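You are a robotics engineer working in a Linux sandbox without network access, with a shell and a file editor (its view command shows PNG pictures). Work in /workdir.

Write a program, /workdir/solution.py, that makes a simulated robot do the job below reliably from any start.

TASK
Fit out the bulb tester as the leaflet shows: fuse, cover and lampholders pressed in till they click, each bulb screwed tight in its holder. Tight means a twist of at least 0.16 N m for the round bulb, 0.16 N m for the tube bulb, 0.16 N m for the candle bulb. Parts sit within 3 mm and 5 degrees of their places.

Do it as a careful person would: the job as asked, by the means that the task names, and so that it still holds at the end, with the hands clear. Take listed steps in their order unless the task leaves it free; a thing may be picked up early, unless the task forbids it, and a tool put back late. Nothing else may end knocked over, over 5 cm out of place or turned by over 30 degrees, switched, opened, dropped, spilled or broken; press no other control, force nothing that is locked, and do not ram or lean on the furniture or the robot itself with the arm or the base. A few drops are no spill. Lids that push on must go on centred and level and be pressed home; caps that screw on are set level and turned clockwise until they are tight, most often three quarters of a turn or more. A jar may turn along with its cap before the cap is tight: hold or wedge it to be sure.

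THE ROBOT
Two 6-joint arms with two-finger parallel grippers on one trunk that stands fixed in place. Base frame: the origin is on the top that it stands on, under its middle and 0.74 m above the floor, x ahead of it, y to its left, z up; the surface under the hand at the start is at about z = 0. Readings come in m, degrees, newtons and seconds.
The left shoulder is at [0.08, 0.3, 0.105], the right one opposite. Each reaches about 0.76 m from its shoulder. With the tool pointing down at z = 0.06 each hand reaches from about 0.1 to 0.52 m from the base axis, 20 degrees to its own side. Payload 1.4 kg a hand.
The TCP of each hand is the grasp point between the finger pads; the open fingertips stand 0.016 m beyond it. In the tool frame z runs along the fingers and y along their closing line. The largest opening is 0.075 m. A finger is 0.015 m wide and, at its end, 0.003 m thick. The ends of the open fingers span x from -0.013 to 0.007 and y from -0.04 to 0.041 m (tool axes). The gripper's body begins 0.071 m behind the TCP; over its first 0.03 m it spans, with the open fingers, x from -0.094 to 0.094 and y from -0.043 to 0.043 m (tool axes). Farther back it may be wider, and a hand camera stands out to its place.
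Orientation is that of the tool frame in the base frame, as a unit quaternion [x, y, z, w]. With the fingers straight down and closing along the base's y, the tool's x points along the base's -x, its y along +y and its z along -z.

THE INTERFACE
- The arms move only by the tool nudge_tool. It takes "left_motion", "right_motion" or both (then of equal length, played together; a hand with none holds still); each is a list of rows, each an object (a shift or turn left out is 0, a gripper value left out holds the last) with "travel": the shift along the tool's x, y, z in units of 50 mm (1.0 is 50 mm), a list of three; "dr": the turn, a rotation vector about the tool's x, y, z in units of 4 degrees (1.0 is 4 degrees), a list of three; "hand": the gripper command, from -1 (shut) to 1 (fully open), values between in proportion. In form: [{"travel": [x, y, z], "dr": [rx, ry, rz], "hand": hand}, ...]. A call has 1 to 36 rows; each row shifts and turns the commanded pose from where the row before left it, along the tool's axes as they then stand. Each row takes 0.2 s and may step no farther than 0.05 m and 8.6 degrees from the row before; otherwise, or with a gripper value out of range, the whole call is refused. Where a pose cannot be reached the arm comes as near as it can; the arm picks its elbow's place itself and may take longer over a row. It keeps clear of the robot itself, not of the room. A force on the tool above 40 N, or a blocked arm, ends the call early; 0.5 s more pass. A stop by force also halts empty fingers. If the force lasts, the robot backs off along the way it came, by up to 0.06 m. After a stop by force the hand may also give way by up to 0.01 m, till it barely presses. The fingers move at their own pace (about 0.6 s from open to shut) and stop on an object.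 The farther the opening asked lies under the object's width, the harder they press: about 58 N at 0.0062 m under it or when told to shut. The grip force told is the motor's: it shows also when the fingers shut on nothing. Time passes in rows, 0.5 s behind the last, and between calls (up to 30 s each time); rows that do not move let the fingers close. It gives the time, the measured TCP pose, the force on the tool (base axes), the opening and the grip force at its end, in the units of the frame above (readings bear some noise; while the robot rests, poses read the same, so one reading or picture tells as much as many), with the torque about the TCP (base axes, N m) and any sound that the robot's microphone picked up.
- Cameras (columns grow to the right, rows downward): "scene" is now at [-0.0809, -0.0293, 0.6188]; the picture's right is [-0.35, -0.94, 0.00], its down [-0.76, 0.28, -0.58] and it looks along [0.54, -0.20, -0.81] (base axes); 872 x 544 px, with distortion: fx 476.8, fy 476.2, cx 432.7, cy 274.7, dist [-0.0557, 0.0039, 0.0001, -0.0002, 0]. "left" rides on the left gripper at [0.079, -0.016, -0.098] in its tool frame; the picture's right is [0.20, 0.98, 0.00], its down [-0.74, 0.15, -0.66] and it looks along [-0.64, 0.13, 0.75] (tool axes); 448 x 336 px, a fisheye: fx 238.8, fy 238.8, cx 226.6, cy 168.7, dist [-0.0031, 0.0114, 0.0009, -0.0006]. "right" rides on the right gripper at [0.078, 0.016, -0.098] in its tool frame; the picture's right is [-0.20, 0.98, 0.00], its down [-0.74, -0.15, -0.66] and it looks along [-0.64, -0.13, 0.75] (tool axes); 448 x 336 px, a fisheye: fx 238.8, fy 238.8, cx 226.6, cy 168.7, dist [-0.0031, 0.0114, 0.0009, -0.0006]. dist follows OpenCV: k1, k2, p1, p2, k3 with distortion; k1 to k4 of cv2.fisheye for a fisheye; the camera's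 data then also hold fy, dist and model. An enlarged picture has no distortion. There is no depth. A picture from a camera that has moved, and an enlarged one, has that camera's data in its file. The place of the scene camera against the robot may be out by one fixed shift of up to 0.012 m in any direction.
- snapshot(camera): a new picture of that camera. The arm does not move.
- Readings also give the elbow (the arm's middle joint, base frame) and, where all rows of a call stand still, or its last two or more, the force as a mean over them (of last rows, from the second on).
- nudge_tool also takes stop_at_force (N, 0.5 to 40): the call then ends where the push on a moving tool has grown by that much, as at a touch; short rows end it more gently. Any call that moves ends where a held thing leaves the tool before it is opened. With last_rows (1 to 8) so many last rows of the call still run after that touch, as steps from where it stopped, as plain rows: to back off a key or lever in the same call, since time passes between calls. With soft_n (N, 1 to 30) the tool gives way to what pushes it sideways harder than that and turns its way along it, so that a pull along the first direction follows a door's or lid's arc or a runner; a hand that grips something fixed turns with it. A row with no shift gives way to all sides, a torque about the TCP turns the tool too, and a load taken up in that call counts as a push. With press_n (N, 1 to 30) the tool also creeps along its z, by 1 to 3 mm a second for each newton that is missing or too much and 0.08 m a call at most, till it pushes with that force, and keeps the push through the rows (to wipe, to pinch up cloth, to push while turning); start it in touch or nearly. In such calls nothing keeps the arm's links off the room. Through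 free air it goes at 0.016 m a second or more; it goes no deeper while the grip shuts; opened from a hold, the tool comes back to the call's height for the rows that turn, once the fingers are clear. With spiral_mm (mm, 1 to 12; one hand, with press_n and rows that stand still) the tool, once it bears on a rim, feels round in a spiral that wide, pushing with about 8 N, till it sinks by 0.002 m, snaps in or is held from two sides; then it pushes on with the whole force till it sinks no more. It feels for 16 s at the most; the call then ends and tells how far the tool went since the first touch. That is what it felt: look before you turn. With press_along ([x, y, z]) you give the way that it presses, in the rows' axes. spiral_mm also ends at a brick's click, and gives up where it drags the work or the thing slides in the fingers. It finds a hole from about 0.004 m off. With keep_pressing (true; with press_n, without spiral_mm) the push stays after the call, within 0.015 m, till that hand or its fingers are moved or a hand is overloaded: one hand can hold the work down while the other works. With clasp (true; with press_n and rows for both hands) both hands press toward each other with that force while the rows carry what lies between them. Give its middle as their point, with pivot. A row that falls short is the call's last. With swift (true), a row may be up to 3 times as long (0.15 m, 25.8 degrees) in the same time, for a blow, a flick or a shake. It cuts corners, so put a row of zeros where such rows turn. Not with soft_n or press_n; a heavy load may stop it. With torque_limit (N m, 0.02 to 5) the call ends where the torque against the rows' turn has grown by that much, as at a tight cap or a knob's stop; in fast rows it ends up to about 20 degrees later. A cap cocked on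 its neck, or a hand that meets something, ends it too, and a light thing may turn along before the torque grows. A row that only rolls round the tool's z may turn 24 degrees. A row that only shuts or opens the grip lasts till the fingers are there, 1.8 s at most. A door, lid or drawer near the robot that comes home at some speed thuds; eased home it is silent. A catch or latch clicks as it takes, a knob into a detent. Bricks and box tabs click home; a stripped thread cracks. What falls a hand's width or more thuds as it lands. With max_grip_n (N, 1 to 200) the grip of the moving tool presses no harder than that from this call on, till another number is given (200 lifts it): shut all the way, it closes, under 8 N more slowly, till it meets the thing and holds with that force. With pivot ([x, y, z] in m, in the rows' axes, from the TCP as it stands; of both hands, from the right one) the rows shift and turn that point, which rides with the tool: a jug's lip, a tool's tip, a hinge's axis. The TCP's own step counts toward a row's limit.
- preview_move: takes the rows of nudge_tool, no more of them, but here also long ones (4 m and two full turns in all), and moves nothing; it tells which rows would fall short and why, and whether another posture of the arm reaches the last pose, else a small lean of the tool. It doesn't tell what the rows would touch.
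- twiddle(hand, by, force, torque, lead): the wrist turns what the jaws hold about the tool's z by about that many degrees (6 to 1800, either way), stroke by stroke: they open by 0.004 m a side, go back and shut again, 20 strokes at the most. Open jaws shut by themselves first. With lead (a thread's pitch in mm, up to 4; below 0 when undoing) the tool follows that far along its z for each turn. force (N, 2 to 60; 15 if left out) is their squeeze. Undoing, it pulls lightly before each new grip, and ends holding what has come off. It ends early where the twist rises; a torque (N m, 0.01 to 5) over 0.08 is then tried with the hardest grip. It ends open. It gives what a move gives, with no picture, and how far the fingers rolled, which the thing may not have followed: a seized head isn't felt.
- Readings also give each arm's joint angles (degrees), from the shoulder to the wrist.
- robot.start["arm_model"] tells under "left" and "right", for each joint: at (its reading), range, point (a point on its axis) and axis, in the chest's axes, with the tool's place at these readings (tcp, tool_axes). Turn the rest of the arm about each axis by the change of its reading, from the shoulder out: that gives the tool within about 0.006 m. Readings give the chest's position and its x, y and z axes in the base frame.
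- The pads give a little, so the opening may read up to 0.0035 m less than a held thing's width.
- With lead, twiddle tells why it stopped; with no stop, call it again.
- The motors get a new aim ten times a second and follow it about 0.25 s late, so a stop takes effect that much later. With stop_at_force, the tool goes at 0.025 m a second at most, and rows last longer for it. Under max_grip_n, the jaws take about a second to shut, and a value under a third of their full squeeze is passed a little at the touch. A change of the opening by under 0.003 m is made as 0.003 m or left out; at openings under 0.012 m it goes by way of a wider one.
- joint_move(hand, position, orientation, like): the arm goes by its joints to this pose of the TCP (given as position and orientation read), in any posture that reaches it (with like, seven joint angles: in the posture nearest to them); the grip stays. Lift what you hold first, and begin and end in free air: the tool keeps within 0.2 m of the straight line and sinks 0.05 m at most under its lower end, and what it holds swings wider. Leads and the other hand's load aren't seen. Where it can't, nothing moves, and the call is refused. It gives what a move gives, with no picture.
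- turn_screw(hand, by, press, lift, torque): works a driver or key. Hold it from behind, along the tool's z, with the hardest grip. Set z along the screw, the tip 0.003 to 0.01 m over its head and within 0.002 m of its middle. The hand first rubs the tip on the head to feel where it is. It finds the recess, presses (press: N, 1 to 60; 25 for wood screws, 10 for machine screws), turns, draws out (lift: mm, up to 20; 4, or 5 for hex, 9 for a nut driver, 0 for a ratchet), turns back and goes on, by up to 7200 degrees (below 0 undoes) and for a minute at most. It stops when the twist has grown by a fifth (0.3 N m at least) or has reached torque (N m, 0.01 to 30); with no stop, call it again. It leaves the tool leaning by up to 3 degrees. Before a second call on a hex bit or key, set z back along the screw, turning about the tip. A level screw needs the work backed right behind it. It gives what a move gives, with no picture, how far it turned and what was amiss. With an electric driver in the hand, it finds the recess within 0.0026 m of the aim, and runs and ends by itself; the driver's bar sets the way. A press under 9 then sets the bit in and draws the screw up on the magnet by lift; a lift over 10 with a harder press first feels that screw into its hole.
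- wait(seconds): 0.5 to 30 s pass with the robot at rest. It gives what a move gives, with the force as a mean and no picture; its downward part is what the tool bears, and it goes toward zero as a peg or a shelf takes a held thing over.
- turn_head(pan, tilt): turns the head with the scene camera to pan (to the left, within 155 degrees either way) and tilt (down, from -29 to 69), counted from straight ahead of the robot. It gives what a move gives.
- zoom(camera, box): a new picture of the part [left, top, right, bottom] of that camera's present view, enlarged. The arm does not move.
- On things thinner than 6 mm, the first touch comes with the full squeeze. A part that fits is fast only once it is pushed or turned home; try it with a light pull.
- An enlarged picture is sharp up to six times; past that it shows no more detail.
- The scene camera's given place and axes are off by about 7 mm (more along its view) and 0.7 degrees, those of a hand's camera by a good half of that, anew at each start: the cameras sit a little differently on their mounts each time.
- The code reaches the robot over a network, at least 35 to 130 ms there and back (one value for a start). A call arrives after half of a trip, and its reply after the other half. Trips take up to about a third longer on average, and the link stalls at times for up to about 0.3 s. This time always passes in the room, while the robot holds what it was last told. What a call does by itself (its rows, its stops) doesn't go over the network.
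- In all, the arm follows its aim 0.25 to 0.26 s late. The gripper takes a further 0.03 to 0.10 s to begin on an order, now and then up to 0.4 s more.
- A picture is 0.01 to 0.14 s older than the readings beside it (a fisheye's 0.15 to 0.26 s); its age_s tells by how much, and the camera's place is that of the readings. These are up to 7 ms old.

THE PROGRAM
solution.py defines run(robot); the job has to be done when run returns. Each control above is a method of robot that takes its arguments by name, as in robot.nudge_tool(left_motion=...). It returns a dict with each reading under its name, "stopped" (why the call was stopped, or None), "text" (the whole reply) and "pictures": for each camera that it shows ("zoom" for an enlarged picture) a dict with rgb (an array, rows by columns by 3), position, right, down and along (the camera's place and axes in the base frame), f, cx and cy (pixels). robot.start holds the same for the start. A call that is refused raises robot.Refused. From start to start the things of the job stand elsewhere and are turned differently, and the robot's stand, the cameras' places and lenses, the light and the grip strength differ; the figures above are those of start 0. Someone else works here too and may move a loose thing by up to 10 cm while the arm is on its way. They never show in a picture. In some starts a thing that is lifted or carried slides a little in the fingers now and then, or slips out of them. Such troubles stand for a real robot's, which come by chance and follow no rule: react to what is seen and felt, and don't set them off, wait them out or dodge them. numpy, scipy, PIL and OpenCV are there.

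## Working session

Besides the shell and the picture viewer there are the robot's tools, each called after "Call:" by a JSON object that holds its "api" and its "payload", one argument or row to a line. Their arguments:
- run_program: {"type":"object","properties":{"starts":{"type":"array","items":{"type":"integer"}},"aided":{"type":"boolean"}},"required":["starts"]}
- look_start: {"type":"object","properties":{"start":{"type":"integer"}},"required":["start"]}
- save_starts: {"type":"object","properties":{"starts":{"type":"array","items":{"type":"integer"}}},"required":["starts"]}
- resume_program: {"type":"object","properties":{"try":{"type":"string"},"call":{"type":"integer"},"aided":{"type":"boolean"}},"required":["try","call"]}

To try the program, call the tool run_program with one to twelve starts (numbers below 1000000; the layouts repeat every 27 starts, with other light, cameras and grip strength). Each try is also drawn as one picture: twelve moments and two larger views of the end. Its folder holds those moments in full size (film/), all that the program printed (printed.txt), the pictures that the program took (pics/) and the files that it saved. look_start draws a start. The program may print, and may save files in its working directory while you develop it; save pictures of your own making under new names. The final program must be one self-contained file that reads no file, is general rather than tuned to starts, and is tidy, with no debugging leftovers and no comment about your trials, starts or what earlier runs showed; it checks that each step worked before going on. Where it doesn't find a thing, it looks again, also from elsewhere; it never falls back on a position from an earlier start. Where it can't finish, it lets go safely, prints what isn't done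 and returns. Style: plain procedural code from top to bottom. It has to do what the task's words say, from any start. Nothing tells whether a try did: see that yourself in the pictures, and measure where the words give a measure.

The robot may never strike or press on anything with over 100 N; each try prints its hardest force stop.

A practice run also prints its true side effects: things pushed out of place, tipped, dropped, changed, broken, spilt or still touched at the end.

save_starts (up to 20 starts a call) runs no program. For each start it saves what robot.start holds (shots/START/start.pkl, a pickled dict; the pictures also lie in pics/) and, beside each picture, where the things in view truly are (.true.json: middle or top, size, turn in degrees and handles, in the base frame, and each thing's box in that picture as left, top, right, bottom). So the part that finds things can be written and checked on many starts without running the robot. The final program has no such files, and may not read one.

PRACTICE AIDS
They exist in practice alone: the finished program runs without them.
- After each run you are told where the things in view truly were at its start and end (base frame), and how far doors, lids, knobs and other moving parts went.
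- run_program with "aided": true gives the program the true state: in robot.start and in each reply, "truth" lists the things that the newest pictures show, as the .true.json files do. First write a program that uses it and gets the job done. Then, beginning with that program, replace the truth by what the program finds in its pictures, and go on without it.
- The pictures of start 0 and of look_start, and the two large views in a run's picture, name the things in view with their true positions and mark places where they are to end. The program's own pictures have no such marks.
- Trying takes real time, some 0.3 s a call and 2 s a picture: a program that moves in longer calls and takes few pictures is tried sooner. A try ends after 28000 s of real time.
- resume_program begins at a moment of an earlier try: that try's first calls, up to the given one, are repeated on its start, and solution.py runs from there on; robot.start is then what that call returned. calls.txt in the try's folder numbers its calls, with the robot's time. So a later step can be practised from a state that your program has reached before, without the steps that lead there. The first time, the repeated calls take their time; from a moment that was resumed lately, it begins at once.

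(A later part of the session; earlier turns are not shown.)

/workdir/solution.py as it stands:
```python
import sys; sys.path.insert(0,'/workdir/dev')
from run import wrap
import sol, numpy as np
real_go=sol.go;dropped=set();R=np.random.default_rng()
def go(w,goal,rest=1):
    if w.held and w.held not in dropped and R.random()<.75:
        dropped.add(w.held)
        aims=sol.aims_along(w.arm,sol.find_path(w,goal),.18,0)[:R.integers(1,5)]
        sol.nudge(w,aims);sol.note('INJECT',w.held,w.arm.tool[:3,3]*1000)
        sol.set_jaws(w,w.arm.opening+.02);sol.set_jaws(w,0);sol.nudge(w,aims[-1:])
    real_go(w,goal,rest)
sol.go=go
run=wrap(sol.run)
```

```bash
cd /workdir; ls; ls dev src; wc -l src/*.py
```

```text
dev
pics
runs
shots
solution.py
src
start0
view
dev:
__pycache__
a.py
body.pkl
build.py
colstats.pkl
dq.npy
drops.py
ed.py
exp.py
f1.py
f2.py
final.py
fitted.pkl
full.py
g1.py
g10.py
g2.pkl
g2.py
g3.pkl
g3.py
g4.py
g5.py
g6.py
g7.py
g8.py
g9.py
hand.pkl
kin.py
m.sh
moves.pkl
n.sh
off.py
p1.py
p1_brow.pkl
p1_cand.pkl
p1_cart.pkl
p1_roun.pkl
p1_tube.pkl
pv.py
rec.py
rp.py
run.py
sc10.npy
sheet.py
sol.py
t1.py
t10.py
t11.py
t12.py
t13.py
t14.py
t15.py
t16.py
t17.py
t2.py
t3.py
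t4.py
t5.py
t6.py
t7.py
t8.py
t9.py
tg.npy
tg2.npy
tile.py
versions
vis.py
worlds.pkl

src:
a_geometry.py
b_vision.py
c_arm.py
d_motion.py
e_looking.py
f_grips.py
g_handling.py
h_main.py
  296 src/a_geometry.py
  265 src/b_vision.py
  134 src/c_arm.py
  239 src/d_motion.py
  350 src/e_looking.py
  181 src/f_grips.py
  332 src/g_handling.py
   93 src/h_main.py
 1890 total
```

```bash
cd /workdir; cat src/a_geometry.py
```

```text
"""Fits out the bulb tester: fuse, cover, three lampholders, three bulbs.

Every thing has a small 3D model. A model is found in a picture by its colours and then fitted to the picture's
edges. The tester serves as the gauge for the cameras and the arm. Grips and paths are planned against the same
models. Lengths are in metres unless marked as mm, and a pose is a 4 x 4 matrix.
"""
import re
from types import SimpleNamespace

import cv2
import numpy as np
from scipy.optimize import least_squares
from scipy.spatial import ConvexHull
from scipy.spatial.distance import cdist
from scipy.spatial.transform import Rotation

rad = np.radians
norm = np.linalg.norm
inv = np.linalg.inv
rng = np.random.default_rng(0)
X, Y, Z = 0, 1, 2
UP = np.array([0.0, 0.0, 1.0])
def note(*a): pass  #D
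def shown(*a, **k): pass  #D
def compare(*a): pass  #D
def save(*a): pass  #D


# ---------------------------------------------------------------- poses

def mm(values):
    return np.array(values, float) / 1000


def unit(v):
    return v / (norm(v, axis=-1, keepdims=True) + 1e-12)


def shift(p):
    p = np.asarray(p, float)
    T = np.tile(np.eye(4), p.shape[:-1] + (1, 1))
    T[..., :3, 3] = p
    return T


def spin(axis, angle):
    T = np.tile(np.eye(4), np.shape(angle) + (1, 1))
    i, j = (axis + 1) % 3, (axis + 2) % 3
    T[..., i, i] = T[..., j, j] = np.cos(angle)
    T[..., j, i] = np.sin(angle)
    T[..., i, j] = -T[..., j, i]
    return T


def carry(T, points):
    """Points given in the frame T (or in each of many), expressed outside it."""
    return points @ np.swapaxes(T[..., :3, :3], -1, -2) + (T[:3, 3] if T.ndim == 2 else T[..., None, :3, 3])


def nudged(T, step, about=(0, 0, 0)):
    """T shifted by step[:3] and turned by step[3:6] (outer axes) about its own point `about`."""
    step = np.asarray(step, float)
    pivot = T[..., :3, :3] @ np.asarray(about, float) + T[..., :3, 3]
    D = shift(pivot + step[..., :3])
    D[..., :3, :3] = Rotation.from_rotvec(step[..., 3:6]).as_matrix()
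    return D @ shift(-pivot) @ T


def raised(T, height):
    return shift(height * UP) @ T


def gap(A, B, about=(0, 0, 0)):
    """The step for which nudged(A, step, about) is B."""
    turn = Rotation.from_matrix(B[..., :3, :3] @ np.swapaxes(A[..., :3, :3], -1, -2)).as_rotvec()
    return np.concatenate([(B - A)[..., :3, :] @ np.r_[about, 1], turn], -1)


def spread(xy, z, tilt, yaw):
    """Six tolerances from mm and degrees."""
    return np.r_[mm([xy, xy, z]), rad([tilt, tilt, yaw])]


# ---------------------------------------------------------------- models of the things

COLOURS = ["white", "pale", "red", "brown", "yellow", "green", "black", "wood", "metal", "print"]


def box(length, width, foot, top, x=0, y=0):
    return mm([[x, y, (foot + top) / 2], [length / 2, width / 2, (top - foot) / 2]])


def box_distance(b, P, rounding=0.0):
    d = np.abs(P - b[0]) - b[1] + rounding
    return norm(np.maximum(d, 0), axis=-1) + np.minimum(d.max(-1), 0) - rounding


def lathe_distance(profile, P):
    z, r = P[..., Z], np.hypot(P[..., X], P[..., Y])
    corners = np.vstack([profile[0] * [1, 0], profile, profile[-1] * [1, 0]])
    nearest = np.inf
    for (z0, r0), (dz, dr) in zip(corners, np.diff(corners, axis=0)):
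        t = np.clip(((z - z0) * dz + (r - r0) * dr) / (dz * dz + dr * dr), 0, 1)
        nearest = np.minimum(nearest, (z - z0 - t * dz) ** 2 + (r - r0 - t * dr) ** 2)
    return np.sqrt(nearest) * np.where(r < np.interp(z, *profile.T, left=0, right=0), -1, 1)


def distance(model, P):
    """Signed distance from a model to points in its own frame."""
    d = np.full(P.shape[:-1], 9.0)
    for b in model.get("boxes", []):
        d = np.minimum(d, box_distance(b, P, model.get("rounding", 0)))
    if "profile" in model:
        d = np.minimum(d, lathe_distance(model["profile"], P))
    if "faces" in model:
        d = np.minimum(d, (P @ model["faces"][:, :3].T + model["faces"][:, 3]).max(-1))
    for x, floor, radius in model.get("bores", []):
        d = np.maximum(d, np.minimum(radius - np.hypot(P[..., X] - x, P[..., Y]), P[..., Z] - floor))
    for b in model.get("pockets", []):
        d = np.maximum(d, -box_distance(b + [0, 0, 0.01], P))
    return d


def finished(bands, rests=((0, 0),), halo=3, marks=(), feet=0, **model):
    """Adds bounds, coloured surface points and resting poses to a model.

    bands: (height in mm from which it holds, colour); rests: (tilt, turn about its own axis) in degrees;
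    marks: (colour, outward direction, points in mm) of patches that tell which way round it is.
    """
    ends = [b[0] + s * b[1] for b in model.get("boxes", []) for s in (1, -1)]
    ends += [[s * r, s * r, z] for z, r in model.get("profile", []) for s in (1, -1)]
    if "corners" in model:
        ends, model["faces"] = model["corners"], ConvexHull(model["corners"]).equations
    low, high, halo = np.min(ends, 0), np.max(ends, 0), halo / 1000
    solid = dict(model, bores=[], pockets=[])
    P = rng.uniform(low - 1.5 * halo, high + 1.5 * halo, (30000, 3))
    P = P[np.abs(distance(solid, P) - halo) < halo / 3]
    picked, far = [], np.ones(len(P))
    for _ in range(1200):
        picked.append(far.argmax())
        far = np.minimum(far, norm(P - P[picked[-1]], axis=1))
    P = P[picked]
    d = distance(solid, P)
    normals = unit(distance(solid, P[:, None] + 1e-5 * np.eye(3)) - d[:, None])
    cloud = P - d[:, None] * normals
    skin, normals = cloud[:220], normals[:220]
    closed = distance(model, skin) < 0.001
    spots, normals = (skin - normals * halo / 4)[closed], normals[closed]
    colours = [bands[i][1] for i in np.searchsorted(mm([height for height, _ in bands[1:]]), skin[closed, Z])]
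    for colour, outward, points in marks:
        spots = np.vstack([spots, mm(points)])
        normals = np.vstack([normals, np.tile(outward, (len(points), 1))])
        colours += [colour] * len(points)
    middle = (low + high) / 2
    resting = [spin(Y, rad(tilt)) @ spin(Z, rad(turn)) @ shift(-middle) for tilt, turn in rests]
    return dict(model, middle=middle, reach=norm(skin - middle, axis=1).max(), halo=halo,
                cloud=cloud.astype(np.float32), skin=skin, spots=spots, normals=normals,
                colours=np.array([COLOURS.index(c) for c in colours]),
                rests=[shift(UP * (feet / 1000 - carry(T, skin)[:, Z].min())) @ T for T in resting])


def holder_model(colour, side, outer, inner):
    return finished([(0, colour)], [(0, 0), (93.6, 0), (180, 0)], boxes=[box(side, side, 0, 10.5)], rounding=0.0013,
                    profile=mm([[10.5, outer], [44, outer]]), bores=mm([[0, 28, inner]]),
                    rings=mm([[0, 44, outer], [0, 44, inner + 1.5]]))


def bulb_model(colour, tilts, glass, profile):
    rings = [[0, z, r] for z, r in profile if z in (24, glass)]
    return finished([(0, "metal"), (24, "white"), (glass, colour)], [(tilt, 0) for tilt in tilts],
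                    profile=mm(profile), rings=mm(rings))


def leaflet_model():
    """A tent whose printed side faces -y. It is found by how much print that side covers."""
    sheet = mm([[-213, -96, 2], [213, -96, 2], [213, 55, 264], [-213, 55, 264]])
    spots = np.linspace(np.linspace(sheet[0], sheet[1], 22), np.linspace(sheet[3], sheet[2], 22), 16).reshape(-1, 3)
    model = finished([(0, "print")], halo=16, corners=np.vstack([sheet, sheet[:2] * [1, -1, 1]]),
                     lines=list(zip(sheet, np.roll(sheet, 1, 0))))
    return dict(model, spots=spots, colours=np.full(len(spots), COLOURS.index("print")), flat=True, margin=0.008,
                normals=np.tile(unit(np.cross(sheet[1] - sheet[0], sheet[3] - sheet[0])), (len(spots), 1)))


def jaw_model(opening):
    """The outline of the fingers as the hand's camera sees it, in the tool's frame."""
    corners = mm([[5.8, 3, 14.5], [6, 7.5, -11.9], [5.9, 21.24, -44.8], [4.8, 0, 15.5], [-6.7, 0, 15.5],
                  [-42.3, 1.3, -27.9]]) + [0, opening / 2, 0]
    lines = [corners[[i, i + 1]] * [1, side, 1] for i in (0, 1, 3, 4) for side in (1, -1)]
    return dict(lines=lines, middle=np.zeros(3))


MODELS = {
    "tester": finished(
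        [(0, "pale"), (31, "black")], halo=8, feet=5.3,
        boxes=[box(340, 110, 0, 30), box(50, 26, 30, 37, 120)]
        + [box(6, 3, 36, 47, x, y) for x in (106, 134) for y in (-6.9, 6.9)],
        pockets=[box(side, side, 22, 30, x) for x, side in ((-125, 45.3), (-40, 38.3), (40, 32.3))],
        lines=[mm([[-150, -55, z], [150, -55, z]]) for z in (5, 24)],
        marks=[("black", UP, [(x, y, 37) for x in (99, 116, 120, 124, 141) for y in (-8, 0, 8)]),
               ("green", (0, -1, 0), [(x, -55, 19) for x in range(-140, 141, 20)])]),
    "leaflet": leaflet_model(),
    "bulb block": finished([(0, "wood")], halo=6, boxes=[box(190, 56, 0, 24)]),
    "fuse cradle": finished([(0, "wood")], halo=5, boxes=[box(60, 44, 0, 13)]
                            + [box(6, 3, 12, 23, x, y) for x in (-14, 14) for y in (-6.9, 6.9)]),
    "cartridge fuse": finished([(-19, "metal"), (-10.5, "white"), (10.5, "metal")], [(90, 0)], halo=2.5,
                               profile=mm([[-18.8, 5.05], [18.8, 5.05]]),
                               rings=mm([[0, z, 5.05] for z in (-18.8, -10.5, 10.5, 18.8)])),
    "fuse cover": finished([(0, "red")], [(0, 0), (90, 90), (90, 0)], boxes=[box(58, 34, 0, 27.8)], rounding=0.0006),
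    "white lampholder": holder_model("white", 44, 19.7, 14.3),
    "black lampholder": holder_model("black", 36.8, 14.8, 9.4),
    "brown lampholder": holder_model("brown", 30.8, 13.3, 8),
    "round bulb": bulb_model("white", (79, 0, 180), 43.3, [
        (0, 8.4), (4.5, 13), (24, 13.3), (29, 15.4), (43.3, 19.3), (56, 23.5), (70, 20.5), (78.5, 11.7), (80, 4)]),
    "tube bulb": bulb_model("green", (89.5, 0), 40.5, [
        (0, 3.2), (5, 8.1), (24, 8.3), (30, 12.5), (40.5, 14), (44, 14.4), (82, 14.5), (89, 10.5), (92, 5)]),
    "candle bulb": bulb_model("yellow", (82.4, 101, 0), 42.5, [
        (0, 2.8), (5, 6.7), (24, 6.9), (30, 11.5), (42.5, 15.8), (46.5, 16.7), (58, 18.5), (78, 14.6), (94, 7),
        (99, 2)]),
}


def fixtures():
    """The robot's own parts on the bench: the head's mast and the arms' feet."""
    plate = finished([(0, "black")], boxes=[box(72, 200, 0, 4)])
    pillar = finished([(0, "black")], profile=mm([[0, 40], [105, 40]]))
    mast = finished([(0, "black")], halo=6, profile=mm([[0, 36], [330, 36]]))
    mast_foot = finished([(0, "black")], profile=mm([[0, 66], [8, 66], [9, 56], [45, 52]]))
    return ([(mast, spin(Y, rad(-20))), (mast_foot, np.eye(4))]
            + [(model, shift([0.06, y, 0])) for model in (plate, pillar) for y in (-0.3, 0.3)])


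def barred_distance(P):
    """Distance from the room around those parts that the robot's own control keeps the arm out of."""
    feet = dict(boxes=[box(76, 216, 0, 60, 53, y) for y in (-300, 300)], profile=mm([[0, 54], [56, 54]]))
    mast = norm(carry(spin(Y, rad(25)), P - [0.022, 0, 0])[..., :2], axis=-1) - 0.04
    return np.minimum(distance(feet, P), mast)


def edge_points(model, eye):
    """Points on a model's edges and outline as seen from eye, and the way each edge runs."""
    points, ways = [], []
    rounding = model.get("rounding", 0)
    lines = [(a, b, np.zeros(3)) for a, b in model.get("lines", [])]
    for middle, half in model.get("boxes", []) + model.get("pockets", []):
        for axis in (X, Y, Z):
            for signs in ((0, 1, 1), (0, 1, -1), (0, -1, 1), (0, -1, -1)):
                out, along = np.roll(signs, axis), np.eye(3)[axis]
                lines.append((middle + (half - rounding) * (out - along), middle + (half - rounding) * (out + along),
                              out))
    for a, b, out in lines:
        count = int(np.sqrt(norm(b - a)) * 90)
        P = np.linspace(a, b, count + 1)[1:-1]
        if rounding:
            n = unit(np.cross(b - a, eye - P))
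            n *= np.sign(n @ out)[:, None]
            P = P + rounding * n * (n * out >= 0).all(1)[:, None]
        points.append(P)
        ways.append(np.tile(b - a, (len(P), 1)))
    a = np.linspace(0, 2 * np.pi, 44, endpoint=False)
    for x, z, r in model.get("rings", []):
        points.append(np.c_[x + r * np.cos(a), r * np.sin(a), z + 0 * a])
        ways.append(np.c_[-np.sin(a), np.cos(a), 0 * a])
    profile = model.get("profile", np.zeros((0, 2)))
    corners = np.vstack([profile[:1] * [1, 0], profile, profile[-1:] * [1, 0]])
    for (z, r), below, above in zip(profile, np.diff(corners, axis=0), np.diff(corners, axis=0)[1:]):
        toward = np.c_[eye[X] * np.cos(a) + eye[Y] * np.sin(a) - r, z - eye[Z] + 0 * a]
        on_outline = (toward @ below) * (toward @ above) < 0
        points.append(np.c_[r * np.cos(a), r * np.sin(a), z + 0 * a][on_outline])
        ways.append(np.c_[-np.sin(a), np.cos(a), 0 * a][on_outline])
    for lower, upper in zip(profile, profile[1:]):
        z, r = np.linspace(lower, upper, int(norm(upper - lower) / 0.0015) + 3)[1:-1].T
        slope = (upper[1] - lower[1]) / (upper[0] - lower[0])
        cosine = (r + slope * (eye[Z] - z)) / np.hypot(eye[X], eye[Y])
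        z, r, cosine = (v[np.abs(cosine) < 1] for v in (z, r, cosine))
        for side in (1, -1):
            a = np.arctan2(eye[Y], eye[X]) + side * np.arccos(cosine)
            points.append(np.c_[r * np.cos(a), r * np.sin(a), z])
            ways.append(np.c_[slope * np.cos(a), slope * np.sin(a), 1 + 0 * a])
    return np.vstack(points), unit(np.vstack(ways))


def screened(model, T, points, eye):
    """Which of the points a model at T hides from eye."""
    rays, left = unit(eye - points), norm(eye - points, axis=1)
    ahead = np.clip(((carry(T, model["middle"]) - points) * rays).sum(1), 0, left)
    near = norm(points + rays * ahead[:, None] - carry(T, model["middle"]), axis=1) < model.get("reach", 0.12)
    eye, rays, left = carry(inv(T), eye), rays[near] @ T[:3, :3], left[near]
    hit = np.zeros(len(rays), bool)
    for step in range(16 if len(rays) else 0):
        d = distance(model, eye - rays * left[:, None])
        hit |= d < -0.0001
        left = np.maximum(left - np.abs(d) - 0.0005 * (step + 1), 0.005)
    near[near] = hit
    return near
```

```bash
cd /workdir; cp dev/versions/final_031.py solution.py; cat src/b_vision.py src/c_arm.py
```

```text
# ---------------------------------------------------------------- pictures

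UNSEEN = 0.3


def camera_pose(shot):
    T = shift(shot["position"])
    T[:3, :3] = Rotation.from_matrix(np.array([shot["right"], shot["down"], shot["along"]]).T).as_matrix()
    return T


def project(picture, P):
    """Pixels of points given in the camera's frame. "lens" corrects the focal length and the picture's middle."""
    x, y, z = P[..., X], P[..., Y], P[..., Z]
    if picture.get("model") == "fisheye":
        r = np.hypot(x, y) + 1e-9
        angle = np.arctan2(r, z)
        scale = angle * np.polyval(np.r_[picture["dist"][::-1], 1], angle ** 2) / r
    else:
        scale = 1 / np.maximum(z, 0.002)
        if "dist" in picture:
            r2 = np.minimum((x * x + y * y) * scale ** 2, 2.5)
            scale = scale * (1 + r2 * (picture["dist"][0] + r2 * picture["dist"][1]))
    longer, right, down = picture.get("lens", (0, 0, 0))
    scale = scale * (1 + longer)
    return np.stack([picture["cx"] - 0.5 + picture["f"] * (x * scale + right),
                     picture["cy"] - 0.5 + picture.get("fy", picture["f"]) * (y * scale + down)], -1)


def pixels(picture, points):
    return project(picture, carry(inv(picture["pose"]), points))


def pick_pixels(image, uv, *layer):
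    rows = np.clip(uv[..., 1] + 0.5, 0, image.shape[0] - 1).astype(int)
    columns = np.clip(uv[..., 0] + 0.5, 0, image.shape[1] - 1).astype(int)
    return image[(rows, columns) + layer]


def bluish(rgb):
    r, g, b = np.moveaxis(cv2.GaussianBlur(rgb, (0, 0), 1.5).astype(float), -1, 0)
    return (b > 1.2 * r) & (b > g) & (g > 55)


def white_balance(rgb):
    """Gains that give the blue bench top its usual hue."""
    gains = np.array([95, 125, 143]) / np.median(rgb[bluish(rgb)], axis=0)
    return gains / gains.mean()


def between(value, low, high, soft):
    return np.clip(np.minimum(value - low, high - value) / soft + 0.5, 0, 1)


def colour_maps(picture):
    """For each pixel, how well it agrees with each of COLOURS."""
    if "maps" not in picture:
        r, g, b = np.moveaxis(cv2.GaussianBlur(picture["rgb"], (0, 0), 0.7) * picture["gains"] + 8, -1, 0)
        red, blue, light = np.log(r / g), np.log(b / g), np.maximum(np.maximum(r, g), b)
        pale = between(red, -0.16, 0.18, 0.06) * between(blue - red, -0.44, 0.16, 0.08) * between(light, 75, 999, 30)
        paper, lit = (cv2.morphologyEx(m, cv2.MORPH_CLOSE, np.ones((9, 9))) for m in (pale, light))
        ink = cv2.blur(paper * (light < 0.65 * lit) * (picture["masked"] == 0), (71, 71))
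        maps = np.dstack([
            between(red, -0.16, 0.12, 0.06) * between(blue, -0.28, 0.12, 0.08) * between(light, 72, 999, 30),
            pale,
            between(red, 0.72, 9, 0.2) * between(light, 45, 999, 30),
            between(red + 0.2 * blue, 0.17, 0.78, 0.08) * between(light, 22, 145, 20),
            between(red, -0.06, 0.22, 0.08) * between(blue, -9, -0.38, 0.15) * between(light, 60, 999, 30),
            between(red, -9, -0.22, 0.1) * between(blue, -9, -0.15, 0.1) * between(light, 45, 999, 20),
            between(red, -9, 0.3, 0.15) * between(light - 25 * red, -99, 76, 20),
            between(red, 0.11, 9, 0.06) * between(red + 0.2 * blue, -9, 0.2, 0.06) * between(blue, -9, -0.27, 0.1),
            between(red, -0.19, 0.15, 0.08) * between(blue, -0.33, 0.15, 0.1) * between(light, 50, 999, 30),
            paper * between(ink, 0.008, 9, 0.008),
        ]).astype(np.float32)
        warm_blurred_into_blue = (cv2.dilate(red, np.ones((5, 5))) > 0.13) & (cv2.erode(red, np.ones((5, 5))) < -0.18)
        maps[warm_blurred_into_blue] *= [0.3 if colour in ("white", "metal") else 1 for colour in COLOURS]
        maps[picture["masked"] > 0] = UNSEEN
        maps[[0, -1]] = maps[:, [0, -1]] = UNSEEN
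        picture["maps"] = maps
    return picture["maps"]


def colour_match(picture, maps, model, poses):
    """For each pose, how far the model's colours fill its outline and stop there."""
    C = (inv(picture["pose"]) @ poses).astype(np.float32)
    P = carry(C, model["spots"].astype(np.float32))
    normals = model["normals"].astype(np.float32) @ np.swapaxes(C[:, :3, :3], 1, 2)
    facing = -np.einsum("ijk,ijk->ij", P, normals) / np.sqrt(np.einsum("ijk,ijk->ij", P, P))
    inside = pick_pixels(maps, project(picture, P), model["colours"])
    outside = pick_pixels(maps, project(picture, P + 1.25 * model["halo"] * normals), model["colours"])
    front, rim = np.maximum(facing, 0), np.maximum(1 - np.abs(facing) / 0.35, 1e-6)
    if model.get("flat"):
        return ((inside - UNSEEN - 0.02) * front / (P * P).sum(2)).mean(1)
    return (inside * front).sum(1) / front.sum(1) - 0.7 * (outside * rim).sum(1) / rim.sum(1)


def colour_search(picture, maps, model, poses, freedom, keep=3):
    """Improves the most promising of the poses by random steps; gives the best few as (match, pose)."""
    scores = np.concatenate([colour_match(picture, maps, model, poses[i:i + 500]) for i in range(0, len(poses), 500)])
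    found = []
    for _ in range(keep):
        first = best = poses[scores.argmax()]
        for size in (2, 2, 1.5, 1, 0.7, 0.5, 0.3, 0.15):
            steps = rng.normal(size=(150, 6)) * rng.uniform(size=(150, 6)) * freedom * size
            steps[0] = 0
            tried = colour_match(picture, maps, model, nudged(best, steps, model["middle"]))
            best = nudged(best, steps[tried.argmax()], model["middle"])
        found.append((tried.max(), best))
        for T in (first, best):
            away = gap(T, poses, model["middle"])
            scores[(norm(away[:, :3], axis=1) < 0.3 * model["reach"]) & (norm(away[:, 3:], axis=1) < 0.6)] = -1
    return sorted(found, key=lambda item: -item[0])


def edge_strength(picture, uv, across, reach):
    """Colour contrast along short lines across the expected edges."""
    image = picture["rgb"].astype(np.float32)
    line = uv[:, None] + across[:, None] * np.arange(-reach - 1, reach + 2)[:, None]
    along = (across[:, ::-1] * [1, -1])[:, None]
    colour = np.mean([cv2.remap(image, (line + k * along).astype(np.float32), None, cv2.INTER_LINEAR,
                                borderMode=cv2.BORDER_REPLICATE) for k in range(-2, 3)], axis=0)
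    return norm(colour[:, 2:] - colour[:, :-2], axis=2) / np.sqrt(colour[:, 1:-1].mean(2) + 10)


def edge_terms(picture, model, T, reach):
    """How each visible edge point moves with the pose (6) and the lens (3), and the contrast across it."""
    eye = picture["pose"][:3, 3]
    P, ways = edge_points(model, carry(inv(T), eye))
    uv = pixels(picture, carry(T, P))
    seen = (uv > 3).all(1) & (uv < np.array(picture["rgb"].shape[1::-1]) - 4).all(1)
    seen &= pick_pixels(picture["masked"], uv) == 0
    for other, place in [(model, T)] + [item for item in picture["screens"] if item[0] is not model]:
        seen[seen] = ~screened(other, place, carry(T, P[seen]), eye)
    if not seen.any():
        return np.zeros((0, 9)), np.zeros((0, 2 * reach + 1))
    P, uv = P[seen], uv[seen]
    across = unit(pixels(picture, carry(T, P + 1e-4 * ways[seen])) - uv)[:, ::-1] * [1, -1]
    moved = pixels(picture, carry(nudged(T, 1e-6 * np.eye(6), model["middle"]), P))
    slopes = np.c_[((moved - uv) * across).sum(2).T / 1e-6, ((uv - [picture["cx"], picture["cy"]]) * across).sum(1),
                   across * picture["f"]]
    picture["drawn"] = uv  #D
    return slopes, edge_strength(picture, uv, across, reach)


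def all_edge_terms(views, T, reach):
    terms = [edge_terms(picture, model, T, reach) for picture, model in views]
    return np.vstack([t[0] for t in terms]), np.vstack([t[1] for t in terms])


def edge_search(views, T, freedom):
    """The pose near T that lays most of the model's edges on contrast. views: (picture, model) pairs."""
    slopes = all_edge_terms(views, T, 1)[0][:, :6]
    if len(slopes) < 10:
        return T
    reach = int(np.clip(2.5 * np.percentile(norm(slopes * freedom, axis=1), 70), 6, 70))
    slopes, contrast = all_edge_terms(views, T, reach)
    some = rng.permutation(len(slopes))[:350]
    slopes, contrast = slopes[some, :6], np.minimum(contrast[some], 5).astype(np.float32)
    steps = rng.normal(size=(3000, 6)) * freedom
    steps[0] = 0
    for blur in np.geomspace(max(0.08 * reach, 1), 0.7, 6):
        soft = cv2.GaussianBlur(cv2.dilate(contrast, np.ones((1, 2 * int(blur) + 1))), (0, 1), blur)
        soft[:, [0, -1]] = 0
        places = np.clip(steps @ slopes.T + reach + 0.5, 0, 2 * reach).astype(int)
        scores = soft[np.arange(len(soft)), places].mean(1) - 0.01 * ((steps / freedom) ** 2).sum(1)
        elite = steps[np.argsort(-scores)[:40]]
        a, b, c = elite[rng.integers(40, size=(3, 800))]
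        steps = np.vstack([elite, a + 0.5 * (b - c)])
    return nudged(T, elite[0], views[0][1]["middle"])


def edge_fit(views, T, freedom, widths=(3, 2, 1.5, 1)):
    """Fits the pose to the nearest edges.

    Gives it with the share and the count of edge points that found an edge, and how many run crosswise to the rest.
    """
    start, middle = T, views[0][1]["middle"]
    for width in widths:
        reach = int(2.5 * width) + 2
        slopes, contrast = all_edge_terms(views, T, reach)
        if len(slopes) < 10:
            return dict(pose=T, share=0.0, count=0, crosswise=0)
        inner, offsets = contrast[:, 1:-1], np.arange(1 - reach, reach)
        peaks = (inner >= contrast[:, :-2]) & (inner > contrast[:, 2:]) & (inner > 0.8)
        i, j = np.arange(len(inner)), (peaks * np.sqrt(inner) * np.exp(-0.5 * (offsets / width) ** 2)).argmax(1)
        a, b, c = contrast[i, j], contrast[i, j + 1], contrast[i, j + 2]
        miss = offsets[j] + peaks[i, j] * 0.5 * (a - c) / np.minimum(a - 2 * b + c, -1e-6)
        J, step = slopes[:, :6], np.zeros(6)
        for scale in (1, 0.8, 0.7):
            weight = peaks[i, j] * np.minimum(b / 4, 1) / (1 + ((miss - J @ step) / (width * scale)) ** 2) ** 2
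            step = np.linalg.solve(J.T @ (J * weight[:, None]) + np.diag(4 / freedom ** 2),
                                   J.T @ (weight * miss) - 4 * gap(start, T, middle) / freedom ** 2)
        T = nudged(T, step, middle)
    miss = miss - J @ step
    good = peaks[i, j] & (np.abs(miss) < np.maximum(1.2, 0.0004 * norm(J[:, :3], axis=1)))
    across = unit(slopes[good, 7:])
    return dict(pose=T, share=good.mean(), count=good.sum(), firmness=slopes.T @ (slopes * weight[:, None]),
                miss=miss, weight=weight,  #D
                pull=slopes.T @ (weight * miss), crosswise=np.linalg.eigvalsh(across.T @ across)[0])


def without_known(picture, model):
    """The colour maps with the other known things blanked out."""
    known = np.zeros(picture["rgb"].shape[:2], np.uint8)
    for other, T in picture["screens"]:
        if other is not model and "skin" in other:
            P = carry(inv(picture["pose"]) @ T, other["skin"])
            if (P[:, Z] > 0.02).any():
                outline = cv2.convexHull(project(picture, P[P[:, Z] > 0.02]).astype(np.int32))
                cv2.fillConvexPoly(known, outline, 1 if COLOURS[other["colours"][0]] == "wood" else 2)
    known = cv2.dilate(known, np.ones((3, 3)))
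    maps = colour_maps(picture).copy()
    maps[known == 2] = UNSEEN
    for colour in ("wood", "brown", "yellow"):
        maps[known == 1, COLOURS.index(colour)] = UNSEEN
    return maps


def candidates(picture, name, near=None, within=0.0, keep=4):
    """Likely resting poses of a thing on the bench, best first."""
    model = MODELS[name]
    maps = without_known(picture, model)
    if near is None:
        places = rng.uniform([-0.1, -0.95, 0], [0.9, 0.45, 0], (300000, 3))
    else:
        places = near + rng.uniform(-within, within, (20000, 3))
    bench = np.zeros(maps.shape[:2], np.uint8)
    top = cv2.erode(bluish(picture["rgb"]).astype(np.uint8), np.ones((9, 9)))
    if top.any():
        cv2.fillConvexPoly(bench, cv2.convexHull(cv2.findNonZero(top)), 1)
    if near is None:
        places = places[pick_pixels(bench, pixels(picture, places)) > 0]
        for other, T in picture["screens"]:
            places = places[(distance(other, carry(inv(T), places + 0.008 * UP)) > -0.002) | (other is model)]
    likely = maps[..., model["colours"][np.abs(model["spots"][:, Z] - model["middle"][Z]).argmin()]] > 0.6
    blobs = cv2.connectedComponents(cv2.dilate((likely | (name == "leaflet")).astype(np.uint8), None))[1]
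    found = []
    for rest in model["rests"]:
        places[:, Z] = carry(rest, model["middle"])[Z]
        blob = pick_pixels(blobs, pixels(picture, places))
        chances = (blob > 0) / np.bincount(blob)[blob] ** (0.6 if model["reach"] < 0.06 else 0)
        if blob.any():
            count = 1200 if near is not None else 20000 if model["reach"] > 0.15 else 5000
            spots = rng.choice(places, count, p=chances / chances.sum())
            poses = shift(spots * [1, 1, 0]) @ spin(Z, rng.uniform(0, 2 * np.pi, count)) @ rest
            found += colour_search(picture, maps, model, poses, spread(150 * model["reach"], 0, 0, 12), keep)
    for _, T in list(found):
        T = nudged(T, [0, 0, 0, 0, 0, np.pi], model["middle"])
        found.append((colour_match(picture, maps, model, T[None])[0] - 0.02, T))
    return sorted(found, key=lambda item: -item[0])


def best_fit(picture, name, guesses, freedom):
    """Fits each guessed pose to the edges and gives the fit that agrees best with the picture."""
    model = MODELS[name]
    maps, views = without_known(picture, model), [(picture, model)]
    fits = [edge_fit(views, edge_search(views, T, freedom), freedom) for T in guesses]
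    for fit in fits:
        fit["match"] = colour_match(picture, maps, model, fit["pose"][None])[0]
        fit["share"] *= min(fit["crosswise"] / 5, 1)
    best = max(fits, key=lambda fit: fit["match"] + fit["share"], default=dict(match=0, share=0, count=0))
    if fits: edge_terms(picture, model, best["pose"], 1); shown(picture, "%s %.2f %.2f %d" % (name, best["match"], best["share"], best["count"]))  #D
    return best


# ---------------------------------------------------------------- the arms' geometry

FEET = {"right": shift([0.06, -0.3, 0.105]), "left": shift([0.06, 0.3, 0.105])}
LINKS = mm([[0, 0, 0], [20, 0, 0], [0, 0, 263.8], [-59.8, 0, 245.15], [0, 0, 73.7], [0, 0, 0], [44, 0, 166.15]])
AXES = (Z, Y, Y, Y, X, Z)
STIFFNESS = np.array([80, 80, 80, 10, 10, 10])
LOWEST, HIGHEST = rad([-147, -87, 22, -87, -87, -116]), rad([147, 117, 174, 87, 87, 116])
ELBOW, STRETCHED = 2, rad(16)
OFFSETS, SAGS, FOOT, MOUNT, LENS = (slice(i, i + 6) for i in range(0, 30, 6))
LIKELY_ERRORS = np.r_[rad([0.5, 1, 1, 4, 4, 4]), rad([0.1, 0.15, 0.15, 0.8, 0.8, 0.8]), spread(12, 3, 1, 1.5),
                      spread(5, 5, 1, 1), 0.01, 0.006, 0.006]
ARM_BALLS = {
    1: mm([[0, 0, 0, 52], [0, 0, 50, 42], [0, 0, 90, 38], [0, 0, 130, 38], [0, 0, 175, 48], [0, 0, 220, 56],
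           [0, 0, 264, 56]]),
    2: mm([[-35, 0, 25, 48]] + [[-60, 0, z, 38] for z in (60, 100, 140, 180, 215)]),
    3: mm([[0, 0, 0, 46], [-35, 0, 35, 36], [-48, 0, 74, 36], [-75, 0, 74, 36], [0, 0, 60, 40]]),
}
HAND_BALLS = mm([[-44, 0, z, 34] for z in (-160, -135, -110)] + [[-80, 0, -98, 22], [87, 17, -107, 20]]
                + [[x, 10, -112, 10] for x in (0, 20, 40, 60)]
                + [[x, y, -72, 15] for x in (-83, -57, -31, -5) for y in (-34, -11, 11, 34)])
FINGER_BALLS = mm([[3.5, 1.5, 14, 2], [-5.5, 1.5, 14, 2], [3, 2.5, 7, 3], [-10, 2.5, 7, 3], [3, 3, -1, 3.5],
                   [-7, 3, -1, 3.5], [-17, 3, -1, 3.5], [2, 4, -10, 4.5], [-11, 4, -10, 4.5], [-24, 4, -10, 4.5],
                   [0, 7, -21, 6.5], [-15, 7, -21, 6.5], [-30, 7, -21, 6.5], [-2, 10, -34, 9], [-22, 10, -34, 9],
                   [-42, 10, -35, 9]] + [[x, 14, -54, 12] for x in (-4, -29, -54, -80)])
FINGER_SECTIONS = mm([[[x, y, z] for x in (back, 6) for y in (0, thickness)]
                      for z, back, thickness in ((16, -7, 3), (-12, -30, 7.5), (-28, -43, 14), (-50, -88, 24))])


def link_frames(q, foot):
    """The frames of the six links and of the tool, for one posture or many."""
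    frames = [foot]
    for i, axis in enumerate(AXES):
        frames.append(frames[-1] @ shift(LINKS[i]) @ spin(axis, q[..., i]))
    return frames[1:] + [frames[-1] @ shift(LINKS[6])]


def tool_pose(q, foot):
    return link_frames(q, foot)[-1]


def posture_for(T, foot):
    """Joint angles that give a tool pose. Where that is out of reach, the elbow is past its range."""
    T = inv(foot) @ T @ shift(-LINKS[6])
    swing = np.arctan2(T[..., Y, 3], T[..., X, 3])
    T = spin(Z, -swing) @ T
    pitch = np.arctan2(T[..., X, Z], T[..., Z, Z]) % (2 * np.pi)
    out = T[..., X, 3] - LINKS[1, X] - LINKS[4, Z] * np.sin(pitch)
    up = T[..., Z, 3] - LINKS[4, Z] * np.cos(pitch)
    upper, fore = norm(LINKS[2]), norm(LINKS[3])
    cosine = np.clip((out ** 2 + up ** 2 - upper ** 2 - fore ** 2) / (2 * upper * fore), -1, 1)
    bend = np.arccos(cosine)
    shoulder = np.arctan2(out, up) - np.arctan2(fore * np.sin(bend), upper + fore * cosine)
    elbow = bend + np.arctan2(-LINKS[3, X], LINKS[3, Z])
    return np.stack([swing, shoulder, elbow, pitch - shoulder - elbow, -np.arcsin(np.clip(T[..., Y, Z], -1, 1)),
                     np.arctan2(T[..., Y, X], T[..., Y, Y])], -1)


def joint_loads(q):
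    """Roughly the torque that the arm's own weight puts on each joint."""
    frames = link_frames(q, np.eye(4))
    centres = [carry(frames[i], mm([p]))[..., 0, :] for i, p in
               ((1, [0, 0, 132]), (2, [-30, 0, 122]), (3, [0, 0, 37]), (4, [0, 0, 20]), (5, [10, 0, 90]))]
    weights = 9.8 * np.array([1.4, 1.0, 0.45, 0.35, 0.6])
    loads = []
    for i, axis in enumerate(AXES):
        moment = sum(np.cross(centres[k] - frames[i][..., :3, 3], -UP * weights[k]) for k in range(max(i - 1, 0), 5))
        loads.append((moment * frames[i][..., :3, axis]).sum(-1))
    return np.stack(loads, -1)


def hand_balls(opening):
    finger = FINGER_BALLS + [0, opening / 2, 0, 0]
    return np.vstack([HAND_BALLS, finger, finger * [1, -1, 1, 1]])


def arm_balls(q, foot, opening):
    """Middles and radii of balls that cover the arm, from the shoulder to the fingers."""
    frames = link_frames(q, foot)
    groups = {**ARM_BALLS, 6: hand_balls(opening)}
    return (np.concatenate([carry(frames[i], balls[:, :3]) for i, balls in groups.items()], -2),
            np.concatenate([balls[:, 3] for balls in groups.values()]))


def ball_mask(picture, middles, radii):
    """The pixels that the balls cover."""
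    mask = np.zeros(picture["rgb"].shape[:2], np.uint8)
    a = np.linspace(0, 2 * np.pi, 16, endpoint=False)[:, None]
    for middle, radius in zip(carry(inv(picture["pose"]), middles), radii):
        if middle[Z] > 2 * radius:
            u = unit(np.cross(middle, [0, 1, 0]))
            rim = middle + radius * (u * np.cos(a) + unit(np.cross(middle, u)) * np.sin(a))
            cv2.fillConvexPoly(mask, project(picture, rim).astype(np.int32), 1)
    return mask


def finger_mask(picture, tool, opening):
    mask = np.zeros(picture["rgb"].shape[:2], np.uint8)
    for side in (1, -1):
        uv = pixels(picture, carry(tool, (FINGER_SECTIONS + [0, opening / 2, 0]) * [1, side, 1]))
        for pair in zip(uv, uv[1:]):
            cv2.fillConvexPoly(mask, cv2.convexHull(np.vstack(pair).round().astype(np.int32)), 1)
    return cv2.dilate(mask, np.ones((5, 5)))


def read_pose(reply, side):
    T = shift(reply[side + "_position"])
    T[:3, :3] = Rotation.from_quat(reply[side + "_orientation"]).as_matrix()
    return T


def true_posture(errors, q):
    """The joint angles that the links really have when the motors read q: each has an offset and sags."""
    return q + errors[OFFSETS] + errors[SAGS] * joint_loads(q)


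def motor_posture(errors, q):
    read = q
    for _ in range(3):
        read = read + q - true_posture(errors, read)
    return read


def true_foot(arm, errors):
    return arm.trim @ nudged(FEET[arm.side], errors[FOOT])


def true_mount(arm, errors):
    return nudged(arm.told_mount, errors[MOUNT])


def true_tool(arm, errors, read):
    return tool_pose(true_posture(errors, posture_for(read, FEET[arm.side])), true_foot(arm, errors))
```

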